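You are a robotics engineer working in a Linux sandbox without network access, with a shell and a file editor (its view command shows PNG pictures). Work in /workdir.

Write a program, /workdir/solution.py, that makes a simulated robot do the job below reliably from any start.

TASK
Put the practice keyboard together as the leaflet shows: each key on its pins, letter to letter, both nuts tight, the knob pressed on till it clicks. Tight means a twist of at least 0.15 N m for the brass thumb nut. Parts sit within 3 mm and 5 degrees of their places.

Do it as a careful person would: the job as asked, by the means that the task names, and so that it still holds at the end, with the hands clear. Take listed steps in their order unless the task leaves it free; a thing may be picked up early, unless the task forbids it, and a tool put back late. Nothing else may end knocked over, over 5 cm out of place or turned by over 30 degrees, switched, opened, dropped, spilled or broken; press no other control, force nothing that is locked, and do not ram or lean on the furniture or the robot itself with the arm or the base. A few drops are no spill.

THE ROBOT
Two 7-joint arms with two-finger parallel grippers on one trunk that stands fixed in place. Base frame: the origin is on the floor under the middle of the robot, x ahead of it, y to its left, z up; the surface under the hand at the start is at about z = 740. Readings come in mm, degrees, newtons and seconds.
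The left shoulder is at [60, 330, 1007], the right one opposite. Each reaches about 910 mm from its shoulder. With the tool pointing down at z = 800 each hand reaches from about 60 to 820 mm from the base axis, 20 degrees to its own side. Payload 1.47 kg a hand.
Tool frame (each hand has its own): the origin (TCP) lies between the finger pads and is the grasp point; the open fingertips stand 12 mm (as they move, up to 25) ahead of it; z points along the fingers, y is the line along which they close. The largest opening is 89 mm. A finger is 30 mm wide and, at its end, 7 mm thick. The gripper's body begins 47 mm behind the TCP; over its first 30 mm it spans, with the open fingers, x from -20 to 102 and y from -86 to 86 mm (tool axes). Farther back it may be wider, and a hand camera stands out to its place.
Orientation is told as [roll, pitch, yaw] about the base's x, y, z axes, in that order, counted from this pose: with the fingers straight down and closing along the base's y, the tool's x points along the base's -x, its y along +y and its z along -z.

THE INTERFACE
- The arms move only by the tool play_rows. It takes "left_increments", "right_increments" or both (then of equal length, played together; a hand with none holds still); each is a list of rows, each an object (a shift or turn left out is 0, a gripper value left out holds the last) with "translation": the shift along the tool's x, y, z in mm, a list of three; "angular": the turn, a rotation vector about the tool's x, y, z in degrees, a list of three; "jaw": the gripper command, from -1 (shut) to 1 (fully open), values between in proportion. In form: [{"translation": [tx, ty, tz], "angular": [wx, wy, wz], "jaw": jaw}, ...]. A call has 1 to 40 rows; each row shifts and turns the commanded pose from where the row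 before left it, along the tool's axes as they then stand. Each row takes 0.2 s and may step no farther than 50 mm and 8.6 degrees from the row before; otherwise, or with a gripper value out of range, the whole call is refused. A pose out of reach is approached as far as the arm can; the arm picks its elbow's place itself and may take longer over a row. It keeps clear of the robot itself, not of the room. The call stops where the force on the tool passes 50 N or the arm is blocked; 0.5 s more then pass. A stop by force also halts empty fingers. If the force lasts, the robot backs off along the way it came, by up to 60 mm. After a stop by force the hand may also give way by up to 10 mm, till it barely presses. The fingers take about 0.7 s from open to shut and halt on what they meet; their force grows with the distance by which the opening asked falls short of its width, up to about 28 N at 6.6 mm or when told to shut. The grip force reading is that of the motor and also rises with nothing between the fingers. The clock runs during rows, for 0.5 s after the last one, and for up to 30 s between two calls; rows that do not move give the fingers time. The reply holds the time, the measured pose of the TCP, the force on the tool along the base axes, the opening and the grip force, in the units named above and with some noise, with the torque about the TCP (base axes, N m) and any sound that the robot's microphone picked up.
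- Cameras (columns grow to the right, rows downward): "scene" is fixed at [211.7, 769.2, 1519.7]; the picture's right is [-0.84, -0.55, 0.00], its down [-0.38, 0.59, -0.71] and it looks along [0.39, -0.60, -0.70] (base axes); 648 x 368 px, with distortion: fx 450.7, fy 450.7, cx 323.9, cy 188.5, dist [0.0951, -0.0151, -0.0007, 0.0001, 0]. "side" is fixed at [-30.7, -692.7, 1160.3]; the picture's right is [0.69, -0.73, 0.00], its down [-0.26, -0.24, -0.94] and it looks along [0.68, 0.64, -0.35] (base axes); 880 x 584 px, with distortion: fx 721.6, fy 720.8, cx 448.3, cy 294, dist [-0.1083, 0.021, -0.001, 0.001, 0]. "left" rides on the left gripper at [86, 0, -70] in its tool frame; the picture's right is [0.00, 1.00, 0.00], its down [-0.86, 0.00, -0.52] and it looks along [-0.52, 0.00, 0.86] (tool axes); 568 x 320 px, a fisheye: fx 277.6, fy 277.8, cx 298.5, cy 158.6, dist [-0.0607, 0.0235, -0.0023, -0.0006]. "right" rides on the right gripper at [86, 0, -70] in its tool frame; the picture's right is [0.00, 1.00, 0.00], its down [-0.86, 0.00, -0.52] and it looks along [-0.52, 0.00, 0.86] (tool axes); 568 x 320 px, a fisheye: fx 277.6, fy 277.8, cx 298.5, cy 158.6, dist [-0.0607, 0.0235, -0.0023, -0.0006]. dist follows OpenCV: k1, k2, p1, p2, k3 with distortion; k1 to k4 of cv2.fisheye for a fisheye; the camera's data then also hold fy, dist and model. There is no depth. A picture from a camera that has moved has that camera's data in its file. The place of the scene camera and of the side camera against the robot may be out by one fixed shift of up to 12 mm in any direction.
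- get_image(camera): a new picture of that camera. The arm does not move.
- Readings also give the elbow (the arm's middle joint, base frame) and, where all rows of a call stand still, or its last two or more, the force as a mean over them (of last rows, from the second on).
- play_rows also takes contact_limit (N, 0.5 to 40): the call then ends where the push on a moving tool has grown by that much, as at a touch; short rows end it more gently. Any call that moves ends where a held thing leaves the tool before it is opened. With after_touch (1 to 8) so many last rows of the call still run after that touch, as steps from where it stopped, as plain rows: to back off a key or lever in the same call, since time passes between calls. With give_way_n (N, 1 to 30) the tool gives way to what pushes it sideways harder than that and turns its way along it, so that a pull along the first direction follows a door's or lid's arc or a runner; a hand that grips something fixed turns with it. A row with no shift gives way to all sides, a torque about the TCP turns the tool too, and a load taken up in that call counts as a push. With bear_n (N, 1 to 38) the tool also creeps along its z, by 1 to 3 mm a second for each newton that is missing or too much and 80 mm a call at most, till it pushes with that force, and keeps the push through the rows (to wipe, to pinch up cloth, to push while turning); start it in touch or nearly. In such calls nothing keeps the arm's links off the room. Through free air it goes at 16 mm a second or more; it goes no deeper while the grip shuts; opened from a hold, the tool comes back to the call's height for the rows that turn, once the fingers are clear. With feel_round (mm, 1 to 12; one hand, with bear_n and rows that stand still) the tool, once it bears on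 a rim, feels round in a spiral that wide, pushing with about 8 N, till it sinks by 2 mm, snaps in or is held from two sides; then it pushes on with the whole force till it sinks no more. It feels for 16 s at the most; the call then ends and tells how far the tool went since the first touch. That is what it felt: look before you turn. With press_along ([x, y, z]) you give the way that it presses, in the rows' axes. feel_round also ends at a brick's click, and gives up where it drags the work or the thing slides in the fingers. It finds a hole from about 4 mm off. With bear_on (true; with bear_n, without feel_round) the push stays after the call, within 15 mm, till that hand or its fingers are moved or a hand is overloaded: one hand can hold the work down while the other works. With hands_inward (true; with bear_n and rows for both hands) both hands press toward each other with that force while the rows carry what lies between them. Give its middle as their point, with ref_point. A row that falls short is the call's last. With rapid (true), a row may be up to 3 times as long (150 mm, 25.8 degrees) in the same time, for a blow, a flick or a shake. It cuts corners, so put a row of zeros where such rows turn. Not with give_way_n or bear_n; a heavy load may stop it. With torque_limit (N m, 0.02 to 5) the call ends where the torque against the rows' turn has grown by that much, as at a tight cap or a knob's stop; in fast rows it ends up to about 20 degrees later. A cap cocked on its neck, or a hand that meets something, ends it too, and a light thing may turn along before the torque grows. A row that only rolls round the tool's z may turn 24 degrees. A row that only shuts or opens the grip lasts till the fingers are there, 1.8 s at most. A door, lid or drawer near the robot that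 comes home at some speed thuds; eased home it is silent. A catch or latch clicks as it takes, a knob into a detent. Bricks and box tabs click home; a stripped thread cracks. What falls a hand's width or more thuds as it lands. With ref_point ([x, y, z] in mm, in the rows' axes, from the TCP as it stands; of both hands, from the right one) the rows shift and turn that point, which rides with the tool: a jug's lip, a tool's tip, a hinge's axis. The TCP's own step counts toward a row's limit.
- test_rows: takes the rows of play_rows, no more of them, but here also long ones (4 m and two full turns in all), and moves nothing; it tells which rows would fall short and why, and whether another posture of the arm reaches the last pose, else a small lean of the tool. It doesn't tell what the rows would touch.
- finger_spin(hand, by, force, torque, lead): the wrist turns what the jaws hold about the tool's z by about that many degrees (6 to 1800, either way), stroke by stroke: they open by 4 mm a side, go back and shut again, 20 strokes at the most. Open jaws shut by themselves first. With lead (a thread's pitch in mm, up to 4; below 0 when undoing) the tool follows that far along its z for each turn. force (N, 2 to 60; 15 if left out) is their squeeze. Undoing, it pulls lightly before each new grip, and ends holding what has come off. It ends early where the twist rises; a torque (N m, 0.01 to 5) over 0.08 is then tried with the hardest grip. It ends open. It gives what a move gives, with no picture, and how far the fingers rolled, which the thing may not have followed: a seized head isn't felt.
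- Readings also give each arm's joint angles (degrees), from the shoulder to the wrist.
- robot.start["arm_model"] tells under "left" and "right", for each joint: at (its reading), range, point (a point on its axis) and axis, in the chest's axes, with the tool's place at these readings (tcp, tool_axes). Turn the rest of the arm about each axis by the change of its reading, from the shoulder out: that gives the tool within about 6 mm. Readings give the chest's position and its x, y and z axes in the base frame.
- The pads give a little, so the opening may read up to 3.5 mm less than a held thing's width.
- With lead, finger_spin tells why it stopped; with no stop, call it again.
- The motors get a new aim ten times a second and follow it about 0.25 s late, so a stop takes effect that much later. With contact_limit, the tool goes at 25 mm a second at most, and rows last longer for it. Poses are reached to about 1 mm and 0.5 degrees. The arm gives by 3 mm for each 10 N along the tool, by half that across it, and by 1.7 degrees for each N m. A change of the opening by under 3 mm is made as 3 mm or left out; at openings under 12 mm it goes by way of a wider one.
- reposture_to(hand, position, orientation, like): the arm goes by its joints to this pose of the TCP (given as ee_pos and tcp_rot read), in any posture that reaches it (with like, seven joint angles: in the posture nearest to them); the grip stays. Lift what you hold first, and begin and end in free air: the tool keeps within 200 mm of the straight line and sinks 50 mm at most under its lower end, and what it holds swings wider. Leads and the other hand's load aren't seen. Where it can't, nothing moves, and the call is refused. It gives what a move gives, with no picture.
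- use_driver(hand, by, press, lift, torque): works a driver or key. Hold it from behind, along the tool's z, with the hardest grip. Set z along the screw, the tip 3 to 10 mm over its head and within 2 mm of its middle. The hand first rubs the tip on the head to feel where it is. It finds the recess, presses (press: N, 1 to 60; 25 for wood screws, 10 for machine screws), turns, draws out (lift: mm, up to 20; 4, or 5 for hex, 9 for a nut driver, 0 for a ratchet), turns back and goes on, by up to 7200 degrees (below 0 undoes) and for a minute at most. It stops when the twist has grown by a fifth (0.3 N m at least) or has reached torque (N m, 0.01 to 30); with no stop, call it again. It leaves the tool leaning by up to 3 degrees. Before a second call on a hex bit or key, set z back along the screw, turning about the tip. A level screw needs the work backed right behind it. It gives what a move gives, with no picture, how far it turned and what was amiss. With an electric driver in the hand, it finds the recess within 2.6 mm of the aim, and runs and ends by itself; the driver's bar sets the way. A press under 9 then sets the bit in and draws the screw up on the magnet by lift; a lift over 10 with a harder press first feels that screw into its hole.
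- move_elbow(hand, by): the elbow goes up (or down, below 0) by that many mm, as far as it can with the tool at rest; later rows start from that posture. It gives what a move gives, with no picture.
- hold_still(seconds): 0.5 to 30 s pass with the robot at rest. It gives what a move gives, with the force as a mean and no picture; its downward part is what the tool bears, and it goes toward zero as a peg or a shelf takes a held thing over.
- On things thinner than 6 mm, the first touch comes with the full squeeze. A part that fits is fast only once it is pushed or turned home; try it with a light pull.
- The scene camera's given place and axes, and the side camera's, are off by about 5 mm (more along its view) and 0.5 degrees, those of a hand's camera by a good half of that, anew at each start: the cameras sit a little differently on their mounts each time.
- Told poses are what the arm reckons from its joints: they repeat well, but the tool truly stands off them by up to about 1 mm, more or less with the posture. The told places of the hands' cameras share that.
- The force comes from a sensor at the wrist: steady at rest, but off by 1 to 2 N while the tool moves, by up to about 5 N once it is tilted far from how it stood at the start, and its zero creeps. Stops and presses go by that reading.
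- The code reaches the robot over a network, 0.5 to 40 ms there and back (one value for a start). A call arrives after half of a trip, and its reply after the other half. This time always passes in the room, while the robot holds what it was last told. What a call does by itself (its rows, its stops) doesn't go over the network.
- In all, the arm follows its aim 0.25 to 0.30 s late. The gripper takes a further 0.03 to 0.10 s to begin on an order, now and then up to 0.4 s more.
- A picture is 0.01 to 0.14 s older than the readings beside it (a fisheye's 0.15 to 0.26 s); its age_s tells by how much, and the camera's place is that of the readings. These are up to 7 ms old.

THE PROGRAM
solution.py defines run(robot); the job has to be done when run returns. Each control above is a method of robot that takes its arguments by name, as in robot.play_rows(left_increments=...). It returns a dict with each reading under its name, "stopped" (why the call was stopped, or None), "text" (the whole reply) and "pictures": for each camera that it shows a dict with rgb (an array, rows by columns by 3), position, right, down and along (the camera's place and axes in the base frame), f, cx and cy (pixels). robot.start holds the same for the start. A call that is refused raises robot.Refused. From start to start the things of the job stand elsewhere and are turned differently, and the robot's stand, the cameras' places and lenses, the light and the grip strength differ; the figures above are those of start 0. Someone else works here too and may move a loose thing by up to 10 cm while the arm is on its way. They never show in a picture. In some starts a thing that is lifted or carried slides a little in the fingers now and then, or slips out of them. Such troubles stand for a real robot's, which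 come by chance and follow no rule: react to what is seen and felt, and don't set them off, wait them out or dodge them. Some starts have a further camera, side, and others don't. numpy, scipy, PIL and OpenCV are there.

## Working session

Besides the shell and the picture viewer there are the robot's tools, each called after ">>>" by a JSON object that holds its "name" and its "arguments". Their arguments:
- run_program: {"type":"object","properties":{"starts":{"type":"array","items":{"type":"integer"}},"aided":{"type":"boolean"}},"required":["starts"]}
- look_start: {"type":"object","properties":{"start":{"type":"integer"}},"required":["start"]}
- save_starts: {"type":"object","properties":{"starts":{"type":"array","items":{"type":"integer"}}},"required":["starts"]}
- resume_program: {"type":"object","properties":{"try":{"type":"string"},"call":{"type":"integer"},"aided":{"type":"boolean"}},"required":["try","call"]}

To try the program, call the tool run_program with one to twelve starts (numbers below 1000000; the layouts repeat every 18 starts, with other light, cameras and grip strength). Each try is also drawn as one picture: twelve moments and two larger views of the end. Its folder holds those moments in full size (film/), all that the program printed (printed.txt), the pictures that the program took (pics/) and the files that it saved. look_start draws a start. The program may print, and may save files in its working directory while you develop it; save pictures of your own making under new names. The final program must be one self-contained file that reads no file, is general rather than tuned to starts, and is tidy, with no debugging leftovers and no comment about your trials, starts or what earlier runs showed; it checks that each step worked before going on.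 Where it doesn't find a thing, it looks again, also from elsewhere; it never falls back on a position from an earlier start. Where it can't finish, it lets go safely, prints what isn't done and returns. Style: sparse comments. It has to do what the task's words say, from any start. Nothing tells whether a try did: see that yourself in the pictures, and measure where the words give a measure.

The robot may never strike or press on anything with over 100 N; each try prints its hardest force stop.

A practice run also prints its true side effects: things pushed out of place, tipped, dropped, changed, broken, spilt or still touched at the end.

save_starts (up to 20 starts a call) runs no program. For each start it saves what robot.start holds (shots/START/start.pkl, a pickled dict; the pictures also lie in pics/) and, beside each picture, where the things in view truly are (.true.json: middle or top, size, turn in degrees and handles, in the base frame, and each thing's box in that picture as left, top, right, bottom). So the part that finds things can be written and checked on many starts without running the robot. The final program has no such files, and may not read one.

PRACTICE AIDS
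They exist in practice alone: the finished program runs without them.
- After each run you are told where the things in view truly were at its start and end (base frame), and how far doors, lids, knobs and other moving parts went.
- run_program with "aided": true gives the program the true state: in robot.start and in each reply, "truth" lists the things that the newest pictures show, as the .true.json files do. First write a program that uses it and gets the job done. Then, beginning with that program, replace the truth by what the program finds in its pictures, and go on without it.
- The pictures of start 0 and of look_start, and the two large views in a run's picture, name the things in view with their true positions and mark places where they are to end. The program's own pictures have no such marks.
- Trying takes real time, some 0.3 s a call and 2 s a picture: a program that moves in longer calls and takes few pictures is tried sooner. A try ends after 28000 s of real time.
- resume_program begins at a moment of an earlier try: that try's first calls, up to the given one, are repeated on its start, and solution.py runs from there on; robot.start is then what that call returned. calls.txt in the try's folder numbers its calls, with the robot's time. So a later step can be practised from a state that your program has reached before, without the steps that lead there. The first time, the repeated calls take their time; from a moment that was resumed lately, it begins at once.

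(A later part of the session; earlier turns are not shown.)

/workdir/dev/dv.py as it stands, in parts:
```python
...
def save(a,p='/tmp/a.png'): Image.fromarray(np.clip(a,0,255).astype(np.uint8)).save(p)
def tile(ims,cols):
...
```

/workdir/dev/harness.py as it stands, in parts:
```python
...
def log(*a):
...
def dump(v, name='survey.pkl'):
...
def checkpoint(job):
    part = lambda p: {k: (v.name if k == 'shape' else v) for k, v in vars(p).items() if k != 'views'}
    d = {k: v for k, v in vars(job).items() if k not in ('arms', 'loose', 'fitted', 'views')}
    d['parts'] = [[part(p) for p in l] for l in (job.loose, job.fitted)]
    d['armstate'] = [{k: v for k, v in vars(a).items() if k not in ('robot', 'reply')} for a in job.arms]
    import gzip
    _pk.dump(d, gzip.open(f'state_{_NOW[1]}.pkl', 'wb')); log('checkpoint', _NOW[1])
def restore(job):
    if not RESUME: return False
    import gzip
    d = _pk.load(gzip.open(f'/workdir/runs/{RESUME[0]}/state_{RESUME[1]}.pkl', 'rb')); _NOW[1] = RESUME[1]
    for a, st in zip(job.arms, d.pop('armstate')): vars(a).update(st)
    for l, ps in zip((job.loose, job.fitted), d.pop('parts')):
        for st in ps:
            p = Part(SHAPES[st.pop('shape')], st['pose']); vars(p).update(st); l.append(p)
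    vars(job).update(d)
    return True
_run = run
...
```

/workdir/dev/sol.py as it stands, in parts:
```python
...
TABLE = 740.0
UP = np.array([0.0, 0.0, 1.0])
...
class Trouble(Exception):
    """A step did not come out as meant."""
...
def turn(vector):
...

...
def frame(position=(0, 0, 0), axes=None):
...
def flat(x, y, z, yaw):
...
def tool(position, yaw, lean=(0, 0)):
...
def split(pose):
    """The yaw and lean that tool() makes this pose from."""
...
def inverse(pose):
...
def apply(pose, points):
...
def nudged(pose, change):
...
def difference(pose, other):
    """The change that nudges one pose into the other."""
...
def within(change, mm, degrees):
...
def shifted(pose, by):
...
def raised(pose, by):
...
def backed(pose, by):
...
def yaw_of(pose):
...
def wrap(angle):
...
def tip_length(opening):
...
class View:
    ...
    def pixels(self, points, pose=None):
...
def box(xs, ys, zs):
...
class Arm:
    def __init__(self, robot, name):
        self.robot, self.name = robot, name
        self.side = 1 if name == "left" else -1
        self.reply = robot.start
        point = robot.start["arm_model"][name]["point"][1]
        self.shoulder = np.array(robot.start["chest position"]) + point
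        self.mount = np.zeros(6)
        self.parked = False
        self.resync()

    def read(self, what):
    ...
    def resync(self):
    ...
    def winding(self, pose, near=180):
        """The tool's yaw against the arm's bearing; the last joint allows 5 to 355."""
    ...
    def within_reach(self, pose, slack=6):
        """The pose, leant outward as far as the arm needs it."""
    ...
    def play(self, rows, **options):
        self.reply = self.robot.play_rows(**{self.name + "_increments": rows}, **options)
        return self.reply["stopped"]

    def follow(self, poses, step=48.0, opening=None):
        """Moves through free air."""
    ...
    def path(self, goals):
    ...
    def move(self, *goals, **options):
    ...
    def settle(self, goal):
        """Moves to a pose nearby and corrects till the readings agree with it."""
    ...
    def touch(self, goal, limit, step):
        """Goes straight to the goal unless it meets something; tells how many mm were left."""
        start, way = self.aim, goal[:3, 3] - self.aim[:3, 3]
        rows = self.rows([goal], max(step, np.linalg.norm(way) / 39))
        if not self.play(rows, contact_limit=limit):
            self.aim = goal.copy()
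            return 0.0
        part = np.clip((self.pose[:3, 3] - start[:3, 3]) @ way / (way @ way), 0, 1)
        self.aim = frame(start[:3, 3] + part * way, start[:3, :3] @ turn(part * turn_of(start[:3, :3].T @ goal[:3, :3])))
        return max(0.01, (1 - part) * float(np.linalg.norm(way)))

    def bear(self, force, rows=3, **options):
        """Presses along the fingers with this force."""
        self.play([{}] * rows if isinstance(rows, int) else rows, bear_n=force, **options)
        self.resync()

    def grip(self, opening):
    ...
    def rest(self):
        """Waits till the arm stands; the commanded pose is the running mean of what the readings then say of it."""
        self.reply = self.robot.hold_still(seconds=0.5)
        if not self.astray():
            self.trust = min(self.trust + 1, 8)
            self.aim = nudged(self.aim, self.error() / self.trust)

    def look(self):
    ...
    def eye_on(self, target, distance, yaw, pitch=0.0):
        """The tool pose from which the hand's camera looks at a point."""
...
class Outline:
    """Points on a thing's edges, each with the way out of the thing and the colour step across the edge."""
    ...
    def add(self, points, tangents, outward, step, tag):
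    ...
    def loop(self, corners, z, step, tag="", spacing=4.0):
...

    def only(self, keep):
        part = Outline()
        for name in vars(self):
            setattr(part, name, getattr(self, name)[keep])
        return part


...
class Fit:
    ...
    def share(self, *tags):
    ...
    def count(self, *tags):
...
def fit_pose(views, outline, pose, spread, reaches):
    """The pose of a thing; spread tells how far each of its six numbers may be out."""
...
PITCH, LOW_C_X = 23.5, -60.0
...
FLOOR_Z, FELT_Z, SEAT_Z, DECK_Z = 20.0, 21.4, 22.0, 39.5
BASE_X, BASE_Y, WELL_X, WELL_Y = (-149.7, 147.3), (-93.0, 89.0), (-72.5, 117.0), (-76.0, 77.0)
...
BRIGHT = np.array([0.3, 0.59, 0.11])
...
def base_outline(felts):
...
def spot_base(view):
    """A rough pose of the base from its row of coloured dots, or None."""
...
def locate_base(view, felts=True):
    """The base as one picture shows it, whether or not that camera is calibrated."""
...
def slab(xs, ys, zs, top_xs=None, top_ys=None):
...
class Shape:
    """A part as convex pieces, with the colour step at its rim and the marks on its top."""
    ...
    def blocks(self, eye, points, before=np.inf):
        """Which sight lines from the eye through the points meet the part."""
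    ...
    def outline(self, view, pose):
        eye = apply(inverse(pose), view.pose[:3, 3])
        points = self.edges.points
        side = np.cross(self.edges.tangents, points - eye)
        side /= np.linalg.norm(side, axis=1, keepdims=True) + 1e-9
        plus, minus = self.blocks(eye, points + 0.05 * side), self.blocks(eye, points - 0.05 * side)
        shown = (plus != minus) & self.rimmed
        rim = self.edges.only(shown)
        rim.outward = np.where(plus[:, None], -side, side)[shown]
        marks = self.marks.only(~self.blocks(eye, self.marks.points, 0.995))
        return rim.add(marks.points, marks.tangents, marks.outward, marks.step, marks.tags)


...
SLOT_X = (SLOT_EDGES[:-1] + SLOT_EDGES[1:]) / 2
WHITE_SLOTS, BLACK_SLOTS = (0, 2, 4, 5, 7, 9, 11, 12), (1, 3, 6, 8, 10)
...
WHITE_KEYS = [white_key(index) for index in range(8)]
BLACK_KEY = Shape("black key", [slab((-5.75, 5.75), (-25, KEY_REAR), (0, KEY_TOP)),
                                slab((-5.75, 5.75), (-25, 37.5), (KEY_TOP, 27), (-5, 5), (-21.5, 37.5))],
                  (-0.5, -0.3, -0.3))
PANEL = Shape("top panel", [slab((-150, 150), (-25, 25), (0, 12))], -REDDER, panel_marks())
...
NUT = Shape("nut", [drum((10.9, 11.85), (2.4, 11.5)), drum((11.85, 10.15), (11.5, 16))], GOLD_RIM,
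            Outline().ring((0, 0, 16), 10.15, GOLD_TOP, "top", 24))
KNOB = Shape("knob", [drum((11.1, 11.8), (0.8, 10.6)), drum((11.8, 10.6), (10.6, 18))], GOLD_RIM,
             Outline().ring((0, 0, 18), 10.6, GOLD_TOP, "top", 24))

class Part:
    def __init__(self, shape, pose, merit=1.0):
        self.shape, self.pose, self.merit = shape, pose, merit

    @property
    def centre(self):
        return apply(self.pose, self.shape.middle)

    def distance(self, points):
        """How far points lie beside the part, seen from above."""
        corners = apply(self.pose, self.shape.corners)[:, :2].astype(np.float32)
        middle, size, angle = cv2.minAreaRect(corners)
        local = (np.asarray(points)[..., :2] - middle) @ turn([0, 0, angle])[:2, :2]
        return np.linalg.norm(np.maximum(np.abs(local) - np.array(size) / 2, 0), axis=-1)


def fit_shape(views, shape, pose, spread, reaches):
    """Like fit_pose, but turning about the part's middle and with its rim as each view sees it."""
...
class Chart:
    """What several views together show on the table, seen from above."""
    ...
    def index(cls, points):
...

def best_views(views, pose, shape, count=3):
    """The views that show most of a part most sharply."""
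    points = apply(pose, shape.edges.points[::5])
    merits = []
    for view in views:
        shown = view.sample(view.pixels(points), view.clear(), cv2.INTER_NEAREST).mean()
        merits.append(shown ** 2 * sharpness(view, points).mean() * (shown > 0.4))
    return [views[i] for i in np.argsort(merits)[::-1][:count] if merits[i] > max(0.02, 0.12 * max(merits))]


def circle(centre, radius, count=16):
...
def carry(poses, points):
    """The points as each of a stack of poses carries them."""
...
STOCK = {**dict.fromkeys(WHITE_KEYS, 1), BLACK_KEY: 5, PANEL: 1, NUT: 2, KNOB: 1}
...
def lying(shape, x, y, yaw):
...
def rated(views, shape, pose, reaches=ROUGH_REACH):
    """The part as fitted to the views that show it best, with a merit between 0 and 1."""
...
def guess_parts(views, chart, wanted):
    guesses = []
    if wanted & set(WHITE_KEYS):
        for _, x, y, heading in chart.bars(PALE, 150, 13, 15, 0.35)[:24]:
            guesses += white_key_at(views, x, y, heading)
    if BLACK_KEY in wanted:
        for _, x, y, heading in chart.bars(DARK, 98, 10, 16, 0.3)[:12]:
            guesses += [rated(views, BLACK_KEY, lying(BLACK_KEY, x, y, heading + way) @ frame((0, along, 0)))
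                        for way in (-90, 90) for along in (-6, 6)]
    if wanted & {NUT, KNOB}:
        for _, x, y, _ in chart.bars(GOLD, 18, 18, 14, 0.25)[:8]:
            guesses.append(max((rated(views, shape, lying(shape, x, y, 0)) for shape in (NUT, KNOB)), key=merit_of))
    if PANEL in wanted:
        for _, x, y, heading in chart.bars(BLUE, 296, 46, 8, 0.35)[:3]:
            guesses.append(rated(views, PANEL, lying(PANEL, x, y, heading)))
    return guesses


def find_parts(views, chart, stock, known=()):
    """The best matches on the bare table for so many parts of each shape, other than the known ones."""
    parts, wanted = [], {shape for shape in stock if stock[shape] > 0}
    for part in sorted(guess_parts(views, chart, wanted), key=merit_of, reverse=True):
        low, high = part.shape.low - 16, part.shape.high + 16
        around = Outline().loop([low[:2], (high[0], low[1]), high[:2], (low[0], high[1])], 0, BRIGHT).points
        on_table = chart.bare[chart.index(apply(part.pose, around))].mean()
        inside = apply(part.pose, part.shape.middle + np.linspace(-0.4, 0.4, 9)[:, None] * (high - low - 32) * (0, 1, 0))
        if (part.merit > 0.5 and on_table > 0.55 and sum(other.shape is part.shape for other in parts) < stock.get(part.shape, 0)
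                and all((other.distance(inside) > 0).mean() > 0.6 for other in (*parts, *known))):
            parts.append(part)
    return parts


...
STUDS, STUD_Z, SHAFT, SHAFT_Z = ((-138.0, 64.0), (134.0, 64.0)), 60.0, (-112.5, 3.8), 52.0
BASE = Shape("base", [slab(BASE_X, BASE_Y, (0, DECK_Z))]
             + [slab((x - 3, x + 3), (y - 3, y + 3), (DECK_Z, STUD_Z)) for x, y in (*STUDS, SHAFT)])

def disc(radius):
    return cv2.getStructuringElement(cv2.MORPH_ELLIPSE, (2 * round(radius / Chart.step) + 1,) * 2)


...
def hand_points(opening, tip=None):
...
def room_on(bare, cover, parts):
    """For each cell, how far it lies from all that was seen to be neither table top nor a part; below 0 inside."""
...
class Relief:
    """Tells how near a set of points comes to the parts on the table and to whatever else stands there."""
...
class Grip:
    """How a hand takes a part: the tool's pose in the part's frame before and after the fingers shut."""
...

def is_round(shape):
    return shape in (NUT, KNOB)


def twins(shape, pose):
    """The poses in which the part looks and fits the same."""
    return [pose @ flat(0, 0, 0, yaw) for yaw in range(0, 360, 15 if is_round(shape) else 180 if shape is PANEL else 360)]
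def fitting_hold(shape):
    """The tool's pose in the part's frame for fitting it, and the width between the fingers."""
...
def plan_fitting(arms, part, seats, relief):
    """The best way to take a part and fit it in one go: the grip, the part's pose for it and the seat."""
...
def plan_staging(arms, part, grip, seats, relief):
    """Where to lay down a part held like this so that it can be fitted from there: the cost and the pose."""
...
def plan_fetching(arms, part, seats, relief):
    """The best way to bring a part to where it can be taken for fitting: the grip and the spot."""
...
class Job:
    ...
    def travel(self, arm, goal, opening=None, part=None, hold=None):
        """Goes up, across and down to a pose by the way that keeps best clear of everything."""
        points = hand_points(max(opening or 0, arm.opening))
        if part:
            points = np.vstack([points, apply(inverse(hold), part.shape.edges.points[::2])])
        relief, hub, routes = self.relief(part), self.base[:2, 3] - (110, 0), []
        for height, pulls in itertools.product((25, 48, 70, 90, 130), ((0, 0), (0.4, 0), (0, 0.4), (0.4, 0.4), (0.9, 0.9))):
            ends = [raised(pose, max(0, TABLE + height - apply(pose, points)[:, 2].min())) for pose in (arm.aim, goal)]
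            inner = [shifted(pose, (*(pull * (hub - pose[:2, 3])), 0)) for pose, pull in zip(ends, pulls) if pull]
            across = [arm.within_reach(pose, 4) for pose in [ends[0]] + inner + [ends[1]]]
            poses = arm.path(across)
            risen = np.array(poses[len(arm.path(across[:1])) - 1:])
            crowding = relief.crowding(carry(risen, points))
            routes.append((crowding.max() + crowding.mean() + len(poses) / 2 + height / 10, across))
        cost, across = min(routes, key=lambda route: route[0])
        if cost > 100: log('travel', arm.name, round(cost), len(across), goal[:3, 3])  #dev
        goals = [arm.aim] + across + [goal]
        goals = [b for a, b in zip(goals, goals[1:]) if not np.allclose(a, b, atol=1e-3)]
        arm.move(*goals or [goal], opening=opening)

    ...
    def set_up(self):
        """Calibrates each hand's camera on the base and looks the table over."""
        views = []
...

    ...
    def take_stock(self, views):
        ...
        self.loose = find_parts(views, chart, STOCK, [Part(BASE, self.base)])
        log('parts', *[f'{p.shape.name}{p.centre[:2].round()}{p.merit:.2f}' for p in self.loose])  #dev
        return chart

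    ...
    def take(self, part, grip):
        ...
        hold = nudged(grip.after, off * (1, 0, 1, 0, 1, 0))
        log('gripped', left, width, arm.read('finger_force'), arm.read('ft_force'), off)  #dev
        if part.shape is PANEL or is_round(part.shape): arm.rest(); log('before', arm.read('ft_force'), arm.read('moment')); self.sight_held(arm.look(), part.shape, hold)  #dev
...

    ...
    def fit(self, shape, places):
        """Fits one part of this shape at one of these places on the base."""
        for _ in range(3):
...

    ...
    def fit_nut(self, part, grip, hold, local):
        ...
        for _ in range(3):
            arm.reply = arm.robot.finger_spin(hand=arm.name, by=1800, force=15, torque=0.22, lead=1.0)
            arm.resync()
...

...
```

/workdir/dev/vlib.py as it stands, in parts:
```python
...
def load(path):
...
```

View /tmp/a.png

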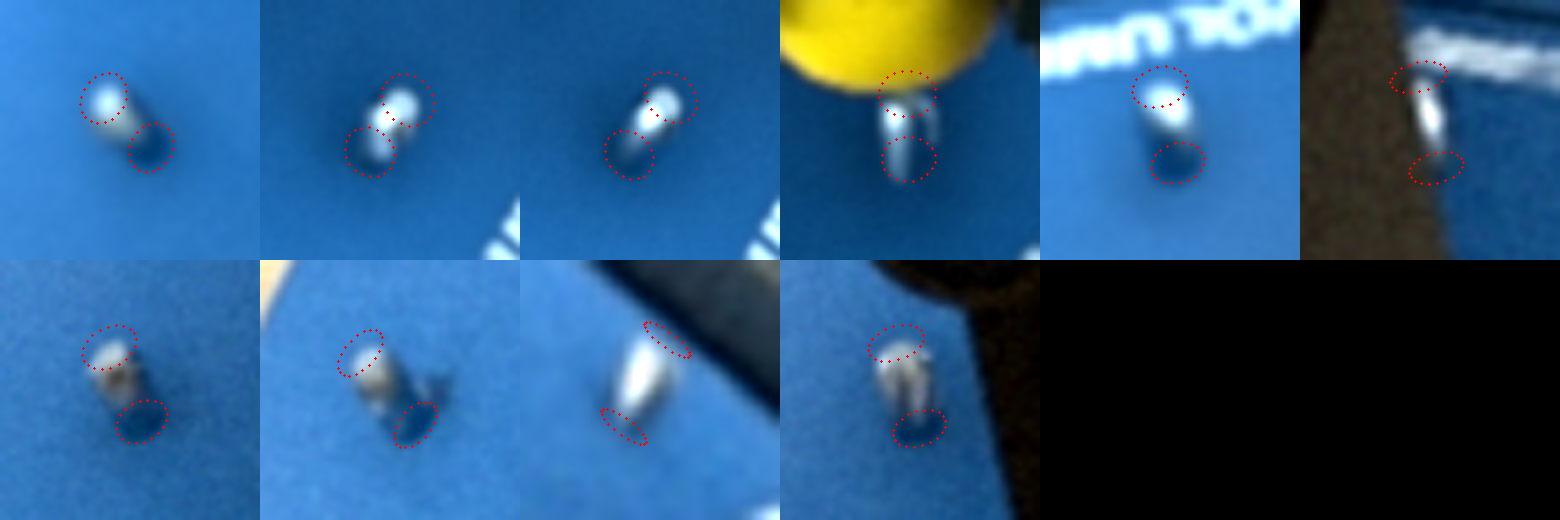

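```bash
cd /workdir/dev; cp p5_job.py old_p5.txt; python3 - <<'E'
s=open('p1_core.py').read()
s=s.replace('''        self.parked = False
        self.resync()
''','''        self.parked, self.clicked = False, False
        self.resync()

    def call(self, control, **arguments):
        self.reply = getattr(self.robot, control)(**arguments)
        sounds = self.reply["text"].partition("heard:")[2].partition("\\n")[0]
        self.clicked |= "snap" in sounds or "click" in sounds
        return self.reply["stopped"]
''')
s=s.replace('''        self.reply = self.robot.play_rows(**{self.name + "_increments": rows}, **options)
        return self.reply["stopped"]
''','''        return self.call("play_rows", **{self.name + "_increments": rows}, **options)
''')
s=s.replace("self.reply = self.robot.hold_still(seconds=0.5)",'self.call("hold_still", seconds=0.5)')
s=s.replace('''        if not self.play(rows, contact_limit=limit):
            self.aim = goal.copy()
            return 0.0
''','''        if not self.play(rows, contact_limit=limit):
            self.aim = goal.copy()
            if "out of reach" in self.reply["text"]:
                self.resync()
                raise Trouble(f"the {self.name} arm did not get there (out of reach)")
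            return 0.0
''')
s=s.replace('''    def bear(self, force, rows=3, **options):
        """Presses along the fingers with this force."""
        self.play([{}] * rows if isinstance(rows, int) else rows, bear_n=force, **options)
        self.resync()
''','''    def unwind(self):
        """Turns the wrist away from its end stop, if it stands near it."""
        angle = self.read("joint angles")[6]
        if abs(angle) > 160:
            self.follow([frame(self.aim[:3, 3], turn([0, 0, -math.copysign(25, angle) * self.side]) @ self.aim[:3, :3])])
''')
open('p1_core.py','w').write(s)

s=open('p2_fit.py').read()
s=s.replace('''    def only(self, keep):''','''    def join(self, other, shift=0.0):
        return self.add(other.points + shift, other.tangents, other.outward, other.step, other.tags)

    def only(self, keep):''')
open('p2_fit.py','w').write(s)

s=open('p3_parts.py').read()
s=s.replace('''        marks = self.marks.only(~self.blocks(eye, self.marks.points, 0.995))
        return rim.add(marks.points, marks.tangents, marks.outward, marks.step, marks.tags)
''','''        return rim.join(self.marks.only(~self.blocks(eye, self.marks.points, 0.995)))
''')
s=s.replace('''    def distance(self, points):''','''    def hides(self, view, points):
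        local = inverse(self.pose)
        return self.shape.blocks(apply(local, view.pose[:3, 3]), apply(local, points), 0.99)

    def distance(self, points):''')
s=s.replace('''def best_views(views, pose, shape, count=3):''','''def best_views(views, pose, shape, count=3, least=0.02):''').replace("merits[i] > max(0.02, 0.12","merits[i] > max(least, 0.12")
s=s.replace('''            guesses.append(max((rated(views, shape, lying(shape, x, y, 0)) for shape in (NUT, KNOB)), key=merit_of))''','''            guesses += [rated(views, shape, lying(shape, x, y, 0)) for shape in (NUT, KNOB)]''')
a=s.index('def find_parts(')
s=s[:a]+'''def on_table(chart, part):
    low, high = part.shape.low - 16, part.shape.high + 16
    around = Outline().loop([low[:2], (high[0], low[1]), high[:2], (low[0], high[1])], 0, BRIGHT).points
    return chart.bare[chart.index(apply(part.pose, around))].mean() > 0.55


def find_parts(views, chart, stock, fixed, earlier=()):
    """The best matches for so many parts of each shape; what was found earlier stands if it is now out of sight."""
    guesses = [part for part in guess_parts(views, chart, {shape for shape in stock if stock[shape]}) if on_table(chart, part)]
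    guesses += [rated(views, part.shape, part.pose) if best_views(views, part.pose, part.shape, least=0.25) else part
                for part in earlier]
    parts = []
    for part in sorted(guesses, key=merit_of, reverse=True):
        shape = part.shape
        inside = apply(part.pose, shape.middle + np.linspace(-0.4, 0.4, 9)[:, None] * (shape.high - shape.low) * (0, 1, 0))
        if (part.merit > (0.4 if is_round(shape) else 0.5) and sum(other.shape is shape for other in parts) < stock[shape]
                and all((other.distance(inside) > 0).mean() > 0.6 for other in (*parts, *fixed))):
            parts.append(part)
    return parts
'''
s=s.replace('''class Part:
''','''def is_round(shape):
    return shape in (NUT, KNOB)


class Part:
''')
open('p3_parts.py','w').write(s)
s=open('p4_plan.py').read()
s=s.replace('''def is_round(shape):
    return shape in (NUT, KNOB)


''','')
open('p4_plan.py','w').write(s)
E
cat > p5_job.py <<'E'


# ---------------------------------------------------------------- the job

STEPS = ([(BLACK_KEY, [(SLOT_X[slot], 0, SEAT_Z) for slot in BLACK_SLOTS])]
         + [(shape, [(LOW_C_X + index * PITCH, 0, SEAT_Z)]) for index, shape in enumerate(WHITE_KEYS)]
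         + [(PANEL, [(*np.mean(STUDS, 0), DECK_Z)]), (NUT, [(*stud, DECK_Z + 12) for stud in STUDS]), (KNOB, [(*SHAFT, DECK_Z)])])
SWEEPS = {"left": ((-50, -190), (-80, 170), (-330, 250), (-380, 110), (-370, -30), (-340, -170)),
          "right": ((290, 250), (320, 110), (320, -30), (280, -170))}
TWIST = 0.22

# Offsets from a seat (x, y, yaw) that are tried in turn till a part goes down.
KEY_TRIES = ((0, -0.6, 0), (0, -1.4, 0), (0.7, -0.7, 0), (-0.7, -0.7, 0), (0, -0.7, 0.5), (0, -0.7, -0.5), (0, 0.4, 0), (0, -2.2, 0))
PANEL_TRIES = ((0, 0, 0), (0, 0, 0), (1, 0, 0), (-1, 0, 0), (0, 1, 0), (0, -1, 0), (0, 0, 0.45), (0, 0, -0.45), (2.2, 0, 0), (-2.2, 0, 0))
ROUND_TRIES = ((0, 0, 0), *((x, y, 0) for radius in (1.2, 2.4) for x, y, _ in circle((0, 0, 0), radius, 5)))


class Job:
    def __init__(self, robot):
        self.arms = [Arm(robot, "left"), Arm(robot, "right")]
        self.arm, self.base, self.held, self.focus = self.arms[0], None, None, None
        self.loose, self.fitted = [], []
        self.room = np.full(Chart.size, 99.0)

    # -- moving about

    def relief(self, without=None):
        return Relief([Part(BASE, self.base)] + [part for part in self.fitted + self.loose if part is not without], self.room)

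    def park(self, arm):
        if not arm.parked:
            self.arm, goal = arm, tool((320, 340 * arm.side, 1090), 28 * arm.side)
            if self.base is None:
                arm.move(raised(arm.aim, max(0, 1120 - arm.aim[2, 3]) * (abs(arm.aim[1, 3]) > 380)), goal)
            else:
                self.travel(goal)
            arm.parked = True

    def use(self, arm):
        for other in self.arms:
            if other is not arm:
                self.park(other)
        self.arm, arm.parked = arm, False
        return arm

    def travel(self, goal, opening=None):
        """Goes up, across and down to a pose by the way that keeps best clear of everything."""
        arm, part = self.arm, self.held
        points = hand_points(max(opening or 0, arm.opening))
        if part:
            points = np.vstack([points, apply(inverse(part.hold), part.shape.edges.points[::2])])
        relief, hub, routes = self.relief(part), self.base[:2, 3] - (110, 0), []
        for height, pulls in itertools.product((25, 48, 70, 90, 130), ((0, 0), (0.4, 0), (0, 0.4), (0.4, 0.4), (0.9, 0.9))):
            ends = [raised(pose, max(0, TABLE + height - apply(pose, points)[:, 2].min())) for pose in (arm.aim, goal)]
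            inner = [shifted(pose, (*(pull * (hub - pose[:2, 3])), 0)) for pose, pull in zip(ends, pulls) if pull]
            across = [arm.within_reach(pose, 4) for pose in [ends[0]] + inner + [ends[1]]]
            poses = arm.path(across)
            risen = np.array(poses[len(arm.path(across[:1])) - 1:])
            crowding = relief.crowding(carry(risen, points)) + 300 * (np.abs(arm.winding(risen) - 180) > 176)
            routes.append((crowding.max() + crowding.mean() + len(poses) / 2 + height / 10, across))
        cost, across = min(routes, key=lambda route: route[0])
        if cost > 100: log('travel', arm.name, round(cost), len(across), goal[:3, 3])  #dev
        goals = [arm.aim] + across + [goal]
        goals = [b for a, b in zip(goals, goals[1:]) if not np.allclose(a, b, atol=1e-3)]
        arm.move(*goals or [goal], opening=opening)

    # -- looking

    def set_up(self):
        """Calibrates each hand's camera on the base and looks the table over."""
        views = []
        for arm in self.arms:
            self.use(arm)
            views += [self.calibrate()] + self.sweep()
        chart = self.take_stock(views)
        self.room = room_on(chart.bare, chart.cover, self.loose + [Part(BASE, self.base)])
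        if self.missing():
            self.take_stock(views + self.sweep_all((50, -70), 35))

    def calibrate(self):
        arm = self.arm
        for x, y in ((570, 90), (620, 150), (520, 0), (620, -100), (520, 280)):
            arm.move(arm.eye_on((x, y, TABLE + FLOOR_Z), 290, 0), opening=89)
            views = [arm.look()]
            fits = [locate_base(views[0])]
            if fits[0] is None:
                continue
            for back, distance, yaw, pitch in ((-60, 165, 0, -5), (-70, 220, 90, 0)):
                arm.move(arm.eye_on(apply(fits[0].pose, (22, back, FLOOR_Z)), distance, yaw * arm.side, pitch))
                views.append(arm.look())
                fits.append(locate_base(views[-1]))
            if all(fits):
                fit = calibrate(views, fits)
                log('cal', fit.x[:10], fit.pose[:3, 3], round(yaw_of(fit.pose), 2), round(fit.share(), 2))  #dev
                if fit.share() > 0.7:
                    arm.mount, self.base = fit.mount, fit.pose
                    views[0].pose = nudged(views[0].told, arm.mount)
                    return views[0]
        raise Trouble("the keyboard's base was not found")

    def survey(self, target, yaw=0, distance=305):
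        goal = self.arm.eye_on((*target[:2], TABLE), distance, yaw * self.arm.side, 6)
        self.travel(goal, None if self.held else 89)
        return self.arm.look()

    def sweep(self, shift=(0, 0), yaw=0):
        return [self.survey(apply(self.base, (x + shift[0], y + shift[1], 0)), yaw) for x, y in SWEEPS[self.arm.name]]

    def sweep_all(self, shift=(0, 0), yaw=0):
        views = []
        for arm in sorted(self.arms, key=lambda arm: arm.parked):
            self.use(arm)
            views += self.sweep(shift, yaw)
        return views

    def stock(self):
        return {shape: len(places) - sum(part.shape is shape for part in self.fitted) for shape, places in STEPS}

    def missing(self):
        return [shape for shape, count in self.stock().items() if sum(part.shape is shape for part in self.loose) < count]

    def take_stock(self, views):
        for v in views: dump(v)  #dev
        chart = Chart(views)
        self.loose = find_parts(views, chart, self.stock(), [Part(BASE, self.base)], self.loose)
        log('parts', len(views), *[f'{p.shape.name}{p.centre[:2].round()}{p.merit:.2f}' for p in self.loose], 'MISSING' * bool(self.missing()), *[s.name for s in self.missing()])  #dev
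        return chart

    def search(self, shape):
        """Looks round where things went wrong, and then everywhere, till all parts of this shape are found."""
        if self.focus is not None:
            self.take_stock([self.survey(self.focus + (ahead, 0, 0)) for ahead in (70, -70)])
        for shift, yaw in (((0, 0), 0), ((50, -70), 35)):
            if shape in self.missing():
                self.take_stock(self.sweep_all(shift, yaw))
        self.focus = None

    def landmarks(self, view, base):
        """The marks on the base and on what is fitted to it, as far as they are in plain sight."""
        outline = base_outline(True)
        for part in self.fitted:
            if part.shape in WHITE_KEYS or part.shape is PANEL:
                outline.join(part.shape.marks.only(np.isin(part.shape.marks.tags, ("dot", "stripe"))), part.place)
        points = apply(base, outline.points)
        hidden = Part(WALLS, base).hides(view, points)
        for part in self.fitted:
            hidden |= Part(part.shape, base @ frame(part.place)).hides(view, points)
        if self.held:
            hidden |= Part(self.held.shape, view.tool @ inverse(self.held.hold)).hides(view, points)
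        return outline.only(~hidden)

    def sight_base(self, view, guess=None):
        """Brings the base's pose up to date from a picture; tells whether the base was there."""
        guess = self.base if guess is None else guess
        for reaches in ((4, 3, 2, 1.5), (12, 8, 5, 3, 2, 1.5)):
            fit = fit_pose([view], self.landmarks(view, guess), guess, (3, 3, 0.4, 0.01, 0.01, 1), reaches)
            log('base', fit.x, fit.count('dot'), fit.count('slot'), fit.count('stripe'), round(fit.share(), 2), fit.doubt[[0, 1, 5]])  #dev
            if fit.count() > 40 and fit.share() > 0.6:
                self.base = flat(*fit.pose[:2, 3], TABLE, yaw_of(fit.pose))
                for part in self.fitted:
                    part.pose = self.base @ frame(part.place)
                return True
        return False

    def find_base(self):
        for yaw in (0, 40, 80):
            view = self.survey(apply(self.base, (0, -50, 0)), yaw, 270)
            if self.sight_base(view) or (guess := spot_base(view)) is not None and self.sight_base(view, guess):
                return
        raise Trouble("the keyboard's base was not found")

    def sight_held(self, view):
        """Corrects where the held part sits in the fingers; tells whether it is still about as it was taken."""
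        part = self.held
        spread = ((1.5, 0.4, 0.4, 0.3, 1.5, 0.4) if part.shape is PANEL else (1.5, 0.5, 0.4, 0.1, 0.1, 0.01) if is_round(part.shape)
                  else (0.4, 1.5, 0.4, 1, 0.3, 0.4))
        fit = fit_shape([view], part.shape, view.tool @ inverse(part.hold), spread, ((6, 4), (2, 1.5)))
        change = difference(part.hold, inverse(fit.pose) @ view.tool)
        log('held', change, fit.count(), round(fit.share(), 2), 'dot', fit.count('dot'), self.arm.opening)  #dev
        if fit.share() < 0.35 or not within(change, 2.5, 2.5) or part.shape in WHITE_KEYS and fit.share("dot") < 0.4:
            return False
        part.hold = nudged(part.hold, change * ((0.4, 0, 0, 0, 0, 0) if part.shape is BLACK_KEY else (0.5, 0.6, 0, 0, 0.5, 0.7)))
        return True

    def sits(self, view, shape, seat):
        """Whether a picture shows a part of this shape on its seat."""
        spread = (0.6, 0.6, 3, 0.01, 0.01, 0.01) if is_round(shape) else (1, 1, 3, 0.5, 2, 0.7) if shape is PANEL else (
            1, 1, 3, 2, 0.5, 0.7)
        fit = fit_shape([view], shape, seat, spread, ((6, 4), (2, 1.5)))
        log('seated', shape.name, fit.x, fit.count(), round(fit.share(), 2), 'dot', fit.count('dot'))  #dev
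        if shape is BLACK_KEY:
            return fit.share() > 0.3 and within(fit.x, 4, 5)
        return fit.share() > 0.5 and within(fit.x, 2.8, 2)

    # -- taking and laying down

    def take(self, part, grip):
        arm, shape = self.use(grip.arm), part.shape
        self.focus = part.centre
        self.travel(arm.within_reach(backed(part.pose @ grip.before, 60)), max(60, grip.opening))
        view = arm.look()
        seen = [rated([view], other, part.pose, ((8, 5), (3, 2, 1.5))) for other in ((NUT, KNOB) if is_round(shape) else (shape,))]
        log('take', shape.name, *[(round(p.merit, 2), difference(part.pose, p.pose)) for p in seen])  #dev
        seen = max(seen, key=merit_of)
        if seen.merit < 0.45 or seen.shape is not shape:
            self.loose.remove(part)
            raise Trouble(f"the {shape.name} is not where it was")
        part.pose = seen.pose
        goal = part.pose @ grip.before
        clear = apply(part.pose, shape.corners)[:, 2].max() + 6 - apply(goal, hand_points(grip.opening))[:, 2].min()
        arm.move(backed(goal, clear + 15), backed(goal, clear), opening=grip.opening)
        left = arm.touch(goal, 4, 4)
        if left > 3 or abs(arm.grip(0) - grip.width) > 2.5:
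            log('missed', left, arm.opening)  #dev
            arm.grip(grip.opening)
            arm.move(backed(arm.aim, clear))
            self.loose.remove(part)
            raise Trouble(f"the fingers missed the {shape.name}")
        log('gripped', left, arm.opening, difference(goal, arm.pose))  #dev
        part.hold, part.width = nudged(grip.after, difference(goal, arm.pose) * (1, 0, 1, 0, 1, 0)), arm.opening
        self.held = part
        arm.follow([raised(arm.aim, 12)], 6)
        self.check_grip()

    def check_grip(self):
        if abs(self.arm.opening - self.held.width) > 2.5:
            raise Trouble(f"the {self.held.shape.name} slipped")

    def let_go(self, gap):
        part, self.held = self.held, None
        self.arm.grip(part.width + gap)
        return part

    def lay(self, spot):
        arm, goal = self.arm, spot @ self.held.hold
        self.focus = spot[:3, 3]
        self.travel(raised(goal, 14))
        self.check_grip()
        left = arm.touch(raised(goal, -3), 2, 2)
        log('laid', left, arm.opening)  #dev
        self.check_grip()
        self.let_go(14).pose = spot
        arm.move(backed(arm.aim, 40))

    def fetch(self, part, seats):
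        grip, spot = plan_fetching(self.arms, part, seats, self.relief(part))
        if grip is None or grip.cost > Relief.CLASH:
            self.focus = part.centre
            raise Trouble(f"the {part.shape.name} cannot be taken where it lies")
        log('fetch', part.shape.name, grip.arm.name, round(grip.cost), grip.before[:3, 3], split(grip.before), spot[:3, 3], round(yaw_of(spot)))  #dev
        self.take(part, grip)
        self.lay(spot)

    def put_aside(self, seats):
        part = self.held
        part.pose = self.arm.aim @ inverse(part.hold)
        grip = Grip(self.arm, part.hold, part.hold, part.width, part.width + 14, 0)
        self.lay(plan_staging(self.arms, part, grip, seats, self.relief(part))[1])

    # -- fitting

    def seats(self, shape, places):
        seats = [seat for place in places for seat in twins(shape, self.base @ frame(place))]
        return [seat for seat in seats if abs(wrap(yaw_of(seat))) < 35] if is_round(shape) else seats

    def fit(self, shape, places):
        """Fits one part of this shape at one of these places on the base."""
        for _ in range(4):
            seats = self.seats(shape, places)
            plans = [(part, *plan_fitting(self.arms, part, seats, self.relief(part))) for part in self.loose if part.shape is shape]
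            if not plans:
                raise Trouble(f"no {shape.name} was found")
            part, grip, pose, seat = min(plans, key=lambda plan: plan[1].cost)
            log('plan', shape.name, part.centre, grip.arm.name, round(grip.cost), grip.opening)  #dev
            if grip.cost < 150:
                break
            self.fetch(part, seats)
        else:
            raise Trouble(f"the {shape.name} could not be brought within reach")
        part.pose, local = pose, inverse(self.base) @ seat
        place = min(places, key=lambda place: math.dist(place, local[:3, 3]))
        self.take(part, grip)
        {PANEL: self.fit_panel, NUT: self.fit_nut, KNOB: self.fit_knob}.get(shape, self.fit_key)(local)
        part.pose, part.place = self.base @ frame(place), place
        self.loose.remove(part)
        self.fitted.append(part)

    def hover(self, local, offset):
        """Brings the held part near its seat and looks at both; tells the seat's pose."""
        self.travel(self.base @ shifted(local, offset) @ self.held.hold)
        view = self.arm.look()
        self.check_grip()
        if not self.sight_held(view):
            raise Trouble(f"the {self.held.shape.name} has shifted in the fingers")
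        if not self.sight_base(view):
            self.find_base()
            self.travel(self.base @ shifted(local, offset) @ self.held.hold)
        return self.base @ local

    def lower(self, seat, height, enough, tries):
        """Lowers the held part to a pose, feeling for the way; tells how many mm it stayed above."""
        arm = self.arm
        for x, y, yaw in tries:
            goal = seat @ flat(x, y, 0, yaw) @ self.held.hold
            arm.settle(raised(goal, height))
            left = arm.touch(raised(arm.aim, goal[2, 3] - arm.pose[2, 3]), 3, 2)
            log('down', round(left, 1), (x, y, yaw), difference(goal, arm.pose), arm.read('ft_force'))  #dev
            self.check_grip()
            if left < enough:
                return left
            arm.follow([raised(arm.aim, 3)])
            height = left + 3
        raise Trouble(f"the {self.held.shape.name} did not go down")

    def confirm(self, shape, local, pose):
        """Looks from a pose whether the part that was just let go sits as it should."""
        self.focus = apply(self.base, local[:3, 3])
        self.arm.move(raised(self.arm.aim, 20))
        self.arm.move(pose, opening=80)
        view = self.arm.look()
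        self.sight_base(view)
        if not self.sits(view, shape, self.base @ local):
            log('NOT SEATED')  #dev

    def fit_key(self, local):
        shape = self.held.shape
        white = shape in WHITE_KEYS
        seat = self.hover(local, (0, 0 if white else -26, 32))
        self.lower(raised(seat, 7.5 if white else -0.5), 22, 3 if white else 2, KEY_TRIES)
        self.let_go(7)
        self.confirm(shape, local, shifted(self.arm.aim, (0 if white else -30, 0, 50)))

    def fit_panel(self, local):
        seat = self.hover(local, (0, -30, 32))
        self.arm.move(raised(seat, 30) @ self.held.hold)
        self.lower(raised(seat, 8), 16, 4, PANEL_TRIES)
        self.let_go(10)
        self.confirm(PANEL, local, self.arm.eye_on(apply(self.base, (0, 10, DECK_Z)), 230, 0, 5))

    def fit_nut(self, local):
        arm = self.arm
        seat = self.hover(local, (0, 0, 25))
        self.lower(seat, 12, 6, ROUND_TRIES)
        goal = seat @ self.held.hold  #dev
        self.held = None
        for _ in range(5):
            stopped = arm.call("finger_spin", hand=arm.name, by=1800, force=15, torque=TWIST, lead=0.8)
            arm.resync()
            log('spun', difference(goal, arm.pose), arm.opening, stopped, arm.reply['text'].partition('fingers rolled')[2].split())  #dev
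            if stopped or arm.opening < 28:
                break
        self.confirm(NUT, local, arm.eye_on(seat[:3, 3], 190, 0))

    def fit_knob(self, local):
        arm = self.arm
        seat = self.hover(local, (0, 0, 28))
        arm.clicked = False
        self.lower(seat, 15, 3.5, ROUND_TRIES)
        self.let_go(10)
        top = frame(seat[:3, 3] + (KNOB.high[2] + tip_length(0)) * UP, arm.aim[:3, :3])
        arm.move(raised(top, 8))
        arm.grip(0)
        for force in (15, 28, 40):
            if not arm.clicked:
                left = arm.touch(raised(top, -16), force, 1)
                log('pressed', force, left, arm.clicked, difference(top, arm.pose), arm.read('ft_force'))  #dev
                arm.move(raised(top, 3))
        self.confirm(KNOB, local, arm.eye_on(seat[:3, 3], 190, 0))

    # -- the whole

    def recover(self, shape, places):
        """Gets the hand free and finds out how things now lie."""
        arm = self.arm
        arm.rest()
        arm.resync()
        arm.unwind()
        if self.held and arm.opening > 5:
            self.put_aside(self.seats(shape, places))
        elif self.held:
            self.loose.remove(self.held)
            self.held, self.focus = None, arm.pose[:3, 3]
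        self.search(shape)

    def assemble(self):
        for shape, places in STEPS:
            setbacks = 0
            while places := [place for place in places if all(part.place != place for part in self.fitted)]:
                try:
                    if setbacks and not recovered:
                        self.recover(shape, places)
                        recovered = True
                        checkpoint(self)  #dev
                    self.fit(shape, places)
                    checkpoint(self)  #dev
                except Trouble as trouble:
                    log('TROUBLE', trouble, self.arm.pose[:3, 3])  #dev
                    checkpoint(self)  #dev
                    setbacks, recovered = setbacks + 1, False
                    if setbacks > 2:
                        raise


def run(robot):
    job = Job(robot)
    if not restore(job):  #dev
        job.set_up()
    checkpoint(job)  #dev
    try:
        job.assemble()
    except Trouble as trouble:
        print("Not done:", trouble)
    for arm in sorted(job.arms, key=lambda arm: arm is not job.arm):
        job.park(arm)
E
python3 - <<'E'
s=open('/workdir/dev/p4_plan.py').read()
s=s.replace('''

def disc(radius):''','''WALLS = Shape("walls", [slab(xs, (WELL_Y[0], BASE_Y[1]), (0, DECK_Z)) for xs in ((BASE_X[0], WELL_X[0]), (WELL_X[1], BASE_X[1]))]
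              + [slab(WELL_X, (WELL_Y[1], BASE_Y[1]), (0, DECK_Z))])


def disc(radius):''',1)
open('/workdir/dev/p4_plan.py','w').write(s)
s=open('/workdir/dev/harness.py').read()
s=s.replace("if k not in ('arms', 'loose', 'fitted', 'views')}","if k not in ('arms', 'loose', 'fitted', 'views', 'arm', 'held')}\n    d['which'] = (job.arms.index(job.arm), job.loose.index(job.held) if job.held in job.loose else None)")
s=s.replace("    vars(job).update(d)\n","    i, j = d.pop('which'); job.arm = job.arms[i]; job.held = None if j is None else job.loose[j]\n    vars(job).update(d)\n")
open('/workdir/dev/harness.py','w').write(s)
E
sed -n 1,14p p4_plan.py; sh mk.sh; cat > /tmp/c.py <<'E'
import sys; sys.path.insert(0,'/workdir/dev')
from dv import *
import sol
sol.log=lambda *a: print('  ',*a)
class R: pass
r=R(); r.start=pickle.load(open(f'/workdir/shots/0/start.pkl','rb'))
V=views('008_start0'); job=Job(r); job.base=flat(624,38.2,740,-90)
import re
L=open('/workdir/runs/008_start0/log.txt').read().split('\n'); cur=None; shape=None
SH={s.name:s for s in STOCK}
order=[]
for l in L:
    m=re.search(r'view (\d+)',l)
    if m: cur=V[int(m[1])]
    m=re.search(r'\] take (.*?) \[',l)
    if m: shape=SH[m[1]]
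    if '] held' in l:
        p=Part(shape,np.eye(4)); p.hold=fitting_hold(shape)[0]; job.held=p; job.arm=job.arms[cur.hand=='right']
        print(shape.name,job.sight_held(cur),job.sight_base(cur)); x=apply(inverse(job.base),cur.tool[:3,3])[0]
    if '] seated' in l:
        job.held=None; place=min(dict(STEPS)[shape],key=lambda q:abs(q[0]-x))
        job.sight_base(cur); print(job.sits(cur,shape,job.base@frame(place)))
        for off in ((0,0,-5),(0,0,-11),(0,5,-11),(0,-5,-11)):
            sol.log=lambda *a: None
            print('      ',off,job.sits(cur,shape,job.base@frame(np.add(place,off))),end='')
            sol.log=lambda *a: print('  ',*a)
        print()
        p.place=place; p.pose=job.base@frame(place); job.fitted.append(p)
E
python3 /tmp/c.py
```

```text
# ---------------------------------------------------------------- room to move

STUDS, STUD_Z, SHAFT, SHAFT_Z = ((-138.0, 64.0), (134.0, 64.0)), 60.0, (-112.5, 3.8), 52.0
BASE = Shape("base", [slab(BASE_X, BASE_Y, (0, DECK_Z))]
             + [slab((x - 3, x + 3), (y - 3, y + 3), (DECK_Z, STUD_Z)) for x, y in (*STUDS, SHAFT)])
WALLS = Shape("walls", [slab(xs, (WELL_Y[0], BASE_Y[1]), (0, DECK_Z)) for xs in ((BASE_X[0], WELL_X[0]), (WELL_X[1], BASE_X[1]))]
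              + [slab(WELL_X, (WELL_Y[1], BASE_Y[1]), (0, DECK_Z))])


def disc(radius):
    return cv2.getStructuringElement(cv2.MORPH_ELLIPSE, (2 * round(radius / Chart.step) + 1,) * 2)

   held [ 1.05 -0.08 -0.03 -0.06 -0.62  0.  ] 27 0.71 dot 0 88.9
   base [ 0.28 -0.07  0.01 -0.    0.   -0.09] 122 70 0 0.98 [0.04 0.03 0.02]
black key True True
   base [-0.26 -0.01 -0.03  0.    0.    0.02] 122 70 0 0.97 [0.05 0.04 0.02]
   seated black key [ 1.37  0.21  0.55  2.57  0.05 -0.94] 57 0.52 dot 0
True
       (0, 0, -5) True       (0, 0, -11) False       (0, 5, -11) False       (0, -5, -11) False
   held [ 1.31  0.12 -0.04  0.05 -0.91  0.03] 28 0.7 dot 0 88.9
   base [-0.02  0.1  -0.07 -0.    0.   -0.02] 124 70 0 0.99 [0.04 0.03 0.02]
black key True True
   base [-0.02 -0.12  0.26 -0.    0.    0.  ] 124 70 0 0.96 [0.04 0.04 0.02]
   seated black key [ 1.1   0.01  1.57  2.22  0.11 -0.83] 51 0.46 dot 0
True
       (0, 0, -5) False       (0, 0, -11) True       (0, 5, -11) True       (0, -5, -11) False
   held [-0.14 -0.1  -0.14 -0.03 -0.46 -0.09] 21 0.54 dot 0 88.9
   base [ 0.04 -0.1  -0.11  0.    0.   -0.01] 126 70 0 0.98 [0.05 0.03 0.02]
black key True True
   base [ 0.24  0.05 -0.22  0.    0.    0.01] 126 70 0 0.97 [0.05 0.04 0.02]
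   seated black key [ 0.91 -0.09  0.91  2.17  0.02 -1.12] 56 0.51 dot 0
True
       (0, 0, -5) True       (0, 0, -11) False       (0, 5, -11) True       (0, -5, -11) False
   held [ 1.09 -0.24 -0.45 -0.2   0.26 -0.41] 30 0.57 dot 0 88.9
   base [-0.57  0.4   0.42 -0.    0.    0.24] 128 70 0 0.99 [0.05 0.03 0.02]
black key True True
   base [ 0.24  0.09  0.34 -0.   -0.   -0.02] 128 70 0 0.98 [0.06 0.03 0.02]
   seated black key [0.66 0.02 2.1  1.64 0.01 0.36] 42 0.38 dot 0
True
       (0, 0, -5) False       (0, 0, -11) False       (0, 5, -11) False       (0, -5, -11) False
   held [ 0.21 -0.49 -0.59 -0.28  1.37  0.19] 28 0.56 dot 0 88.9
   base [ 0.03 -0.37  0.32  0.    0.    0.02] 128 70 0 0.98 [0.04 0.03 0.02]
black key True True
   base [-0.02  0.11  0.28 -0.   -0.   -0.02] 128 70 0 0.98 [0.04 0.03 0.02]
   seated black key [ 1.29  0.64  0.59  2.38  0.17 -0.59] 49 0.45 dot 0
True
       (0, 0, -5) False       (0, 0, -11) False       (0, 5, -11) False       (0, -5, -11) False
   held [ 0.44 -0.03  0.35  0.03 -0.06 -0.  ] 45 0.55 dot 3 88.9
   base [-0.08  0.02  0.49 -0.   -0.    0.  ] 128 70 0 0.98 [0.07 0.04 0.02]
low C False True
   base [-0.03  0.28  0.15 -0.   -0.   -0.01] 128 69 0 0.99 [0.08 0.05 0.02]
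   seated low C [-0.23 -0.51  1.2  -0.55  0.01  0.  ] 145 0.99 dot 24
True
       (0, 0, -5) False       (0, 0, -11) False       (0, 5, -11) False       (0, -5, -11) False
   held [-0.72 -0.3   0.45 -0.08  0.09  0.24] 82 0.89 dot 24 88.9
   base [ 0.2  -0.6  -0.1   0.    0.   -0.23] 148 70 0 0.97 [0.05 0.05 0.02]
D True True
   base [ 0.19 -0.07 -0.12  0.    0.   -0.01] 149 70 0 0.95 [0.06 0.05 0.02]
   seated D [ 0.05 -0.5   0.3  -0.36 -0.04  0.38] 119 0.8 dot 24
True
       (0, 0, -5) False       (0, 0, -11) True       (0, 5, -11) False       (0, -5, -11) False
   held [ 0.14 -0.46  0.4  -0.08  0.05 -0.1 ] 84 0.88 dot 18 88.9
   base [-0.5   0.56  0.58 -0.   -0.    0.26] 168 70 0 0.96 [0.04 0.04 0.02]
E True True
   base [ 0.11 -0.18  0.22 -0.   -0.   -0.03] 173 70 0 0.94 [0.04 0.04 0.02]
   seated E [-0.04  0.13 -0.47  0.25 -0.01 -0.11] 136 0.93 dot 19
True
       (0, 0, -5) False       (0, 0, -11) False       (0, 5, -11) False       (0, -5, -11) False
   held [-0.63  0.03  0.39  0.02 -0.15 -0.29] 55 0.73 dot 24 88.9
   base [ 0.46 -0.45 -0.23  0.    0.   -0.19] 192 70 0 0.97 [0.04 0.04 0.02]
F True True
   base [-0.05  0.13 -0.32  0.    0.   -0.03] 193 70 0 0.94 [0.04 0.05 0.02]
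   seated F [ 0.4  -0.05  0.   -0.46 -0.02  0.24] 129 0.88 dot 24
True
       (0, 0, -5) False       (0, 0, -11) True       (0, 5, -11) False       (0, -5, -11) False
   held [-0.03 -0.69  0.05 -0.09  0.46  0.26] 75 0.84 dot 16 88.9
   base [-0.59  0.07  0.67 -0.    0.    0.25] 204 70 0 0.94 [0.04 0.04 0.02]
G True True
   base [ 0.13  0.16  0.44 -0.    0.   -0.02] 211 70 0 0.91 [0.04 0.04 0.02]
   seated G [ 0.37 -0.29  0.29 -0.19 -0.03  0.33] 138 0.94 dot 24
True
       (0, 0, -5) False       (0, 0, -11) False       (0, 5, -11) False       (0, -5, -11) False
   held [-1.51 -0.19  0.48 -0.04  0.36  0.08] 91 0.96 dot 24 88.9
   base [ 0.04 -0.16  0.59 -0.    0.    0.02] 218 70 0 0.91 [0.04 0.04 0.02]
A True True
   base [ 0.15  0.01  0.59  0.    0.   -0.03] 231 70 0 0.92 [0.04 0.04 0.02]
   seated A [-0.4   0.53 -0.26  0.1  -0.12  0.05] 100 0.68 dot 21
True
       (0, 0, -5) False       (0, 0, -11) False       (0, 5, -11) False       (0, -5, -11) False
   held [ 0.11 -0.18  0.75  0.01 -0.79 -0.24] 41 0.43 dot 0 88.9
   base [-0.18 -0.01  0.43 -0.    0.    0.  ] 241 64 0 0.91 [0.04 0.04 0.02]
B False True
   base [ 0.02 -0.05  0.48 -0.   -0.    0.02] 251 70 0 0.91 [0.05 0.05 0.02]
   seated B [ 2.56 -0.34  1.06 -0.08  0.1  -0.74] 43 0.29 dot 1
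False
       (0, 0, -5) False       (0, 0, -11) False       (0, 5, -11) False       (0, -5, -11) False
```

```bash
cd /workdir/dev; cat > /tmp/c.py <<'E'
import sys; sys.path.insert(0,'/workdir/dev')
from dv import *
V=views('008_start0')
import re
L=open('/workdir/runs/008_start0/log.txt').read().split('\n'); held=[];seat=[]
for l in L:
    m=re.search(r'view (\d+)',l)
    if m: cur=int(m[1])
    if '] held' in l: held.append(cur)
    if '] seated' in l: seat.append(cur)
print(held,seat)
def ov(v,shape,pose,box,s=2.6,g=1.5):
    a=255*np.clip(v.rgb[box[0]:box[1],box[2]:box[3]]*g/255,0,1)**.7
    a=cv2.resize(a,None,fx=s,fy=s,interpolation=cv2.INTER_CUBIC)
    for q in (v.pixels(apply(pose,shape.outline(v,pose).points))-(box[2],box[0])+.5)*s-.5: cv2.circle(a,tuple(q.round().astype(int)),1,(0,255,0),-1)
    return a[::-1,::-1]
ims=[]
for i,sh in ((held[5],WHITE_KEYS[0]),(held[10],WHITE_KEYS[5]),(held[0],BLACK_KEY),(held[4],BLACK_KEY)):
    v=V[i]; ims.append(ov(v,sh,v.tool@inverse(fitting_hold(sh)[0]),(90,320,220,375)))
for i in (0,1,3,4):
    v=V[seat[i]]; base=fit_pose([v],base_outline(False),flat(624,38.2,740,-90),(2,2,.3,.01,.01,.5),(4,3,2,1.5)).pose
    x=apply(inverse(base),v.tool[:3,3])[0]; p=min(STEPS[0][1],key=lambda q:abs(q[0]-x))
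    ims.append(ov(v,BLACK_KEY,base@frame(p),(60,290,220,375)))
save(tile(ims,4))
E
python3 /tmp/c.py
```

```text
[18, 21, 24, 27, 30, 34, 37, 40, 44, 47, 50, 53] [19, 22, 25, 28, 31, 35, 38, 41, 45, 48, 51, 54]
```

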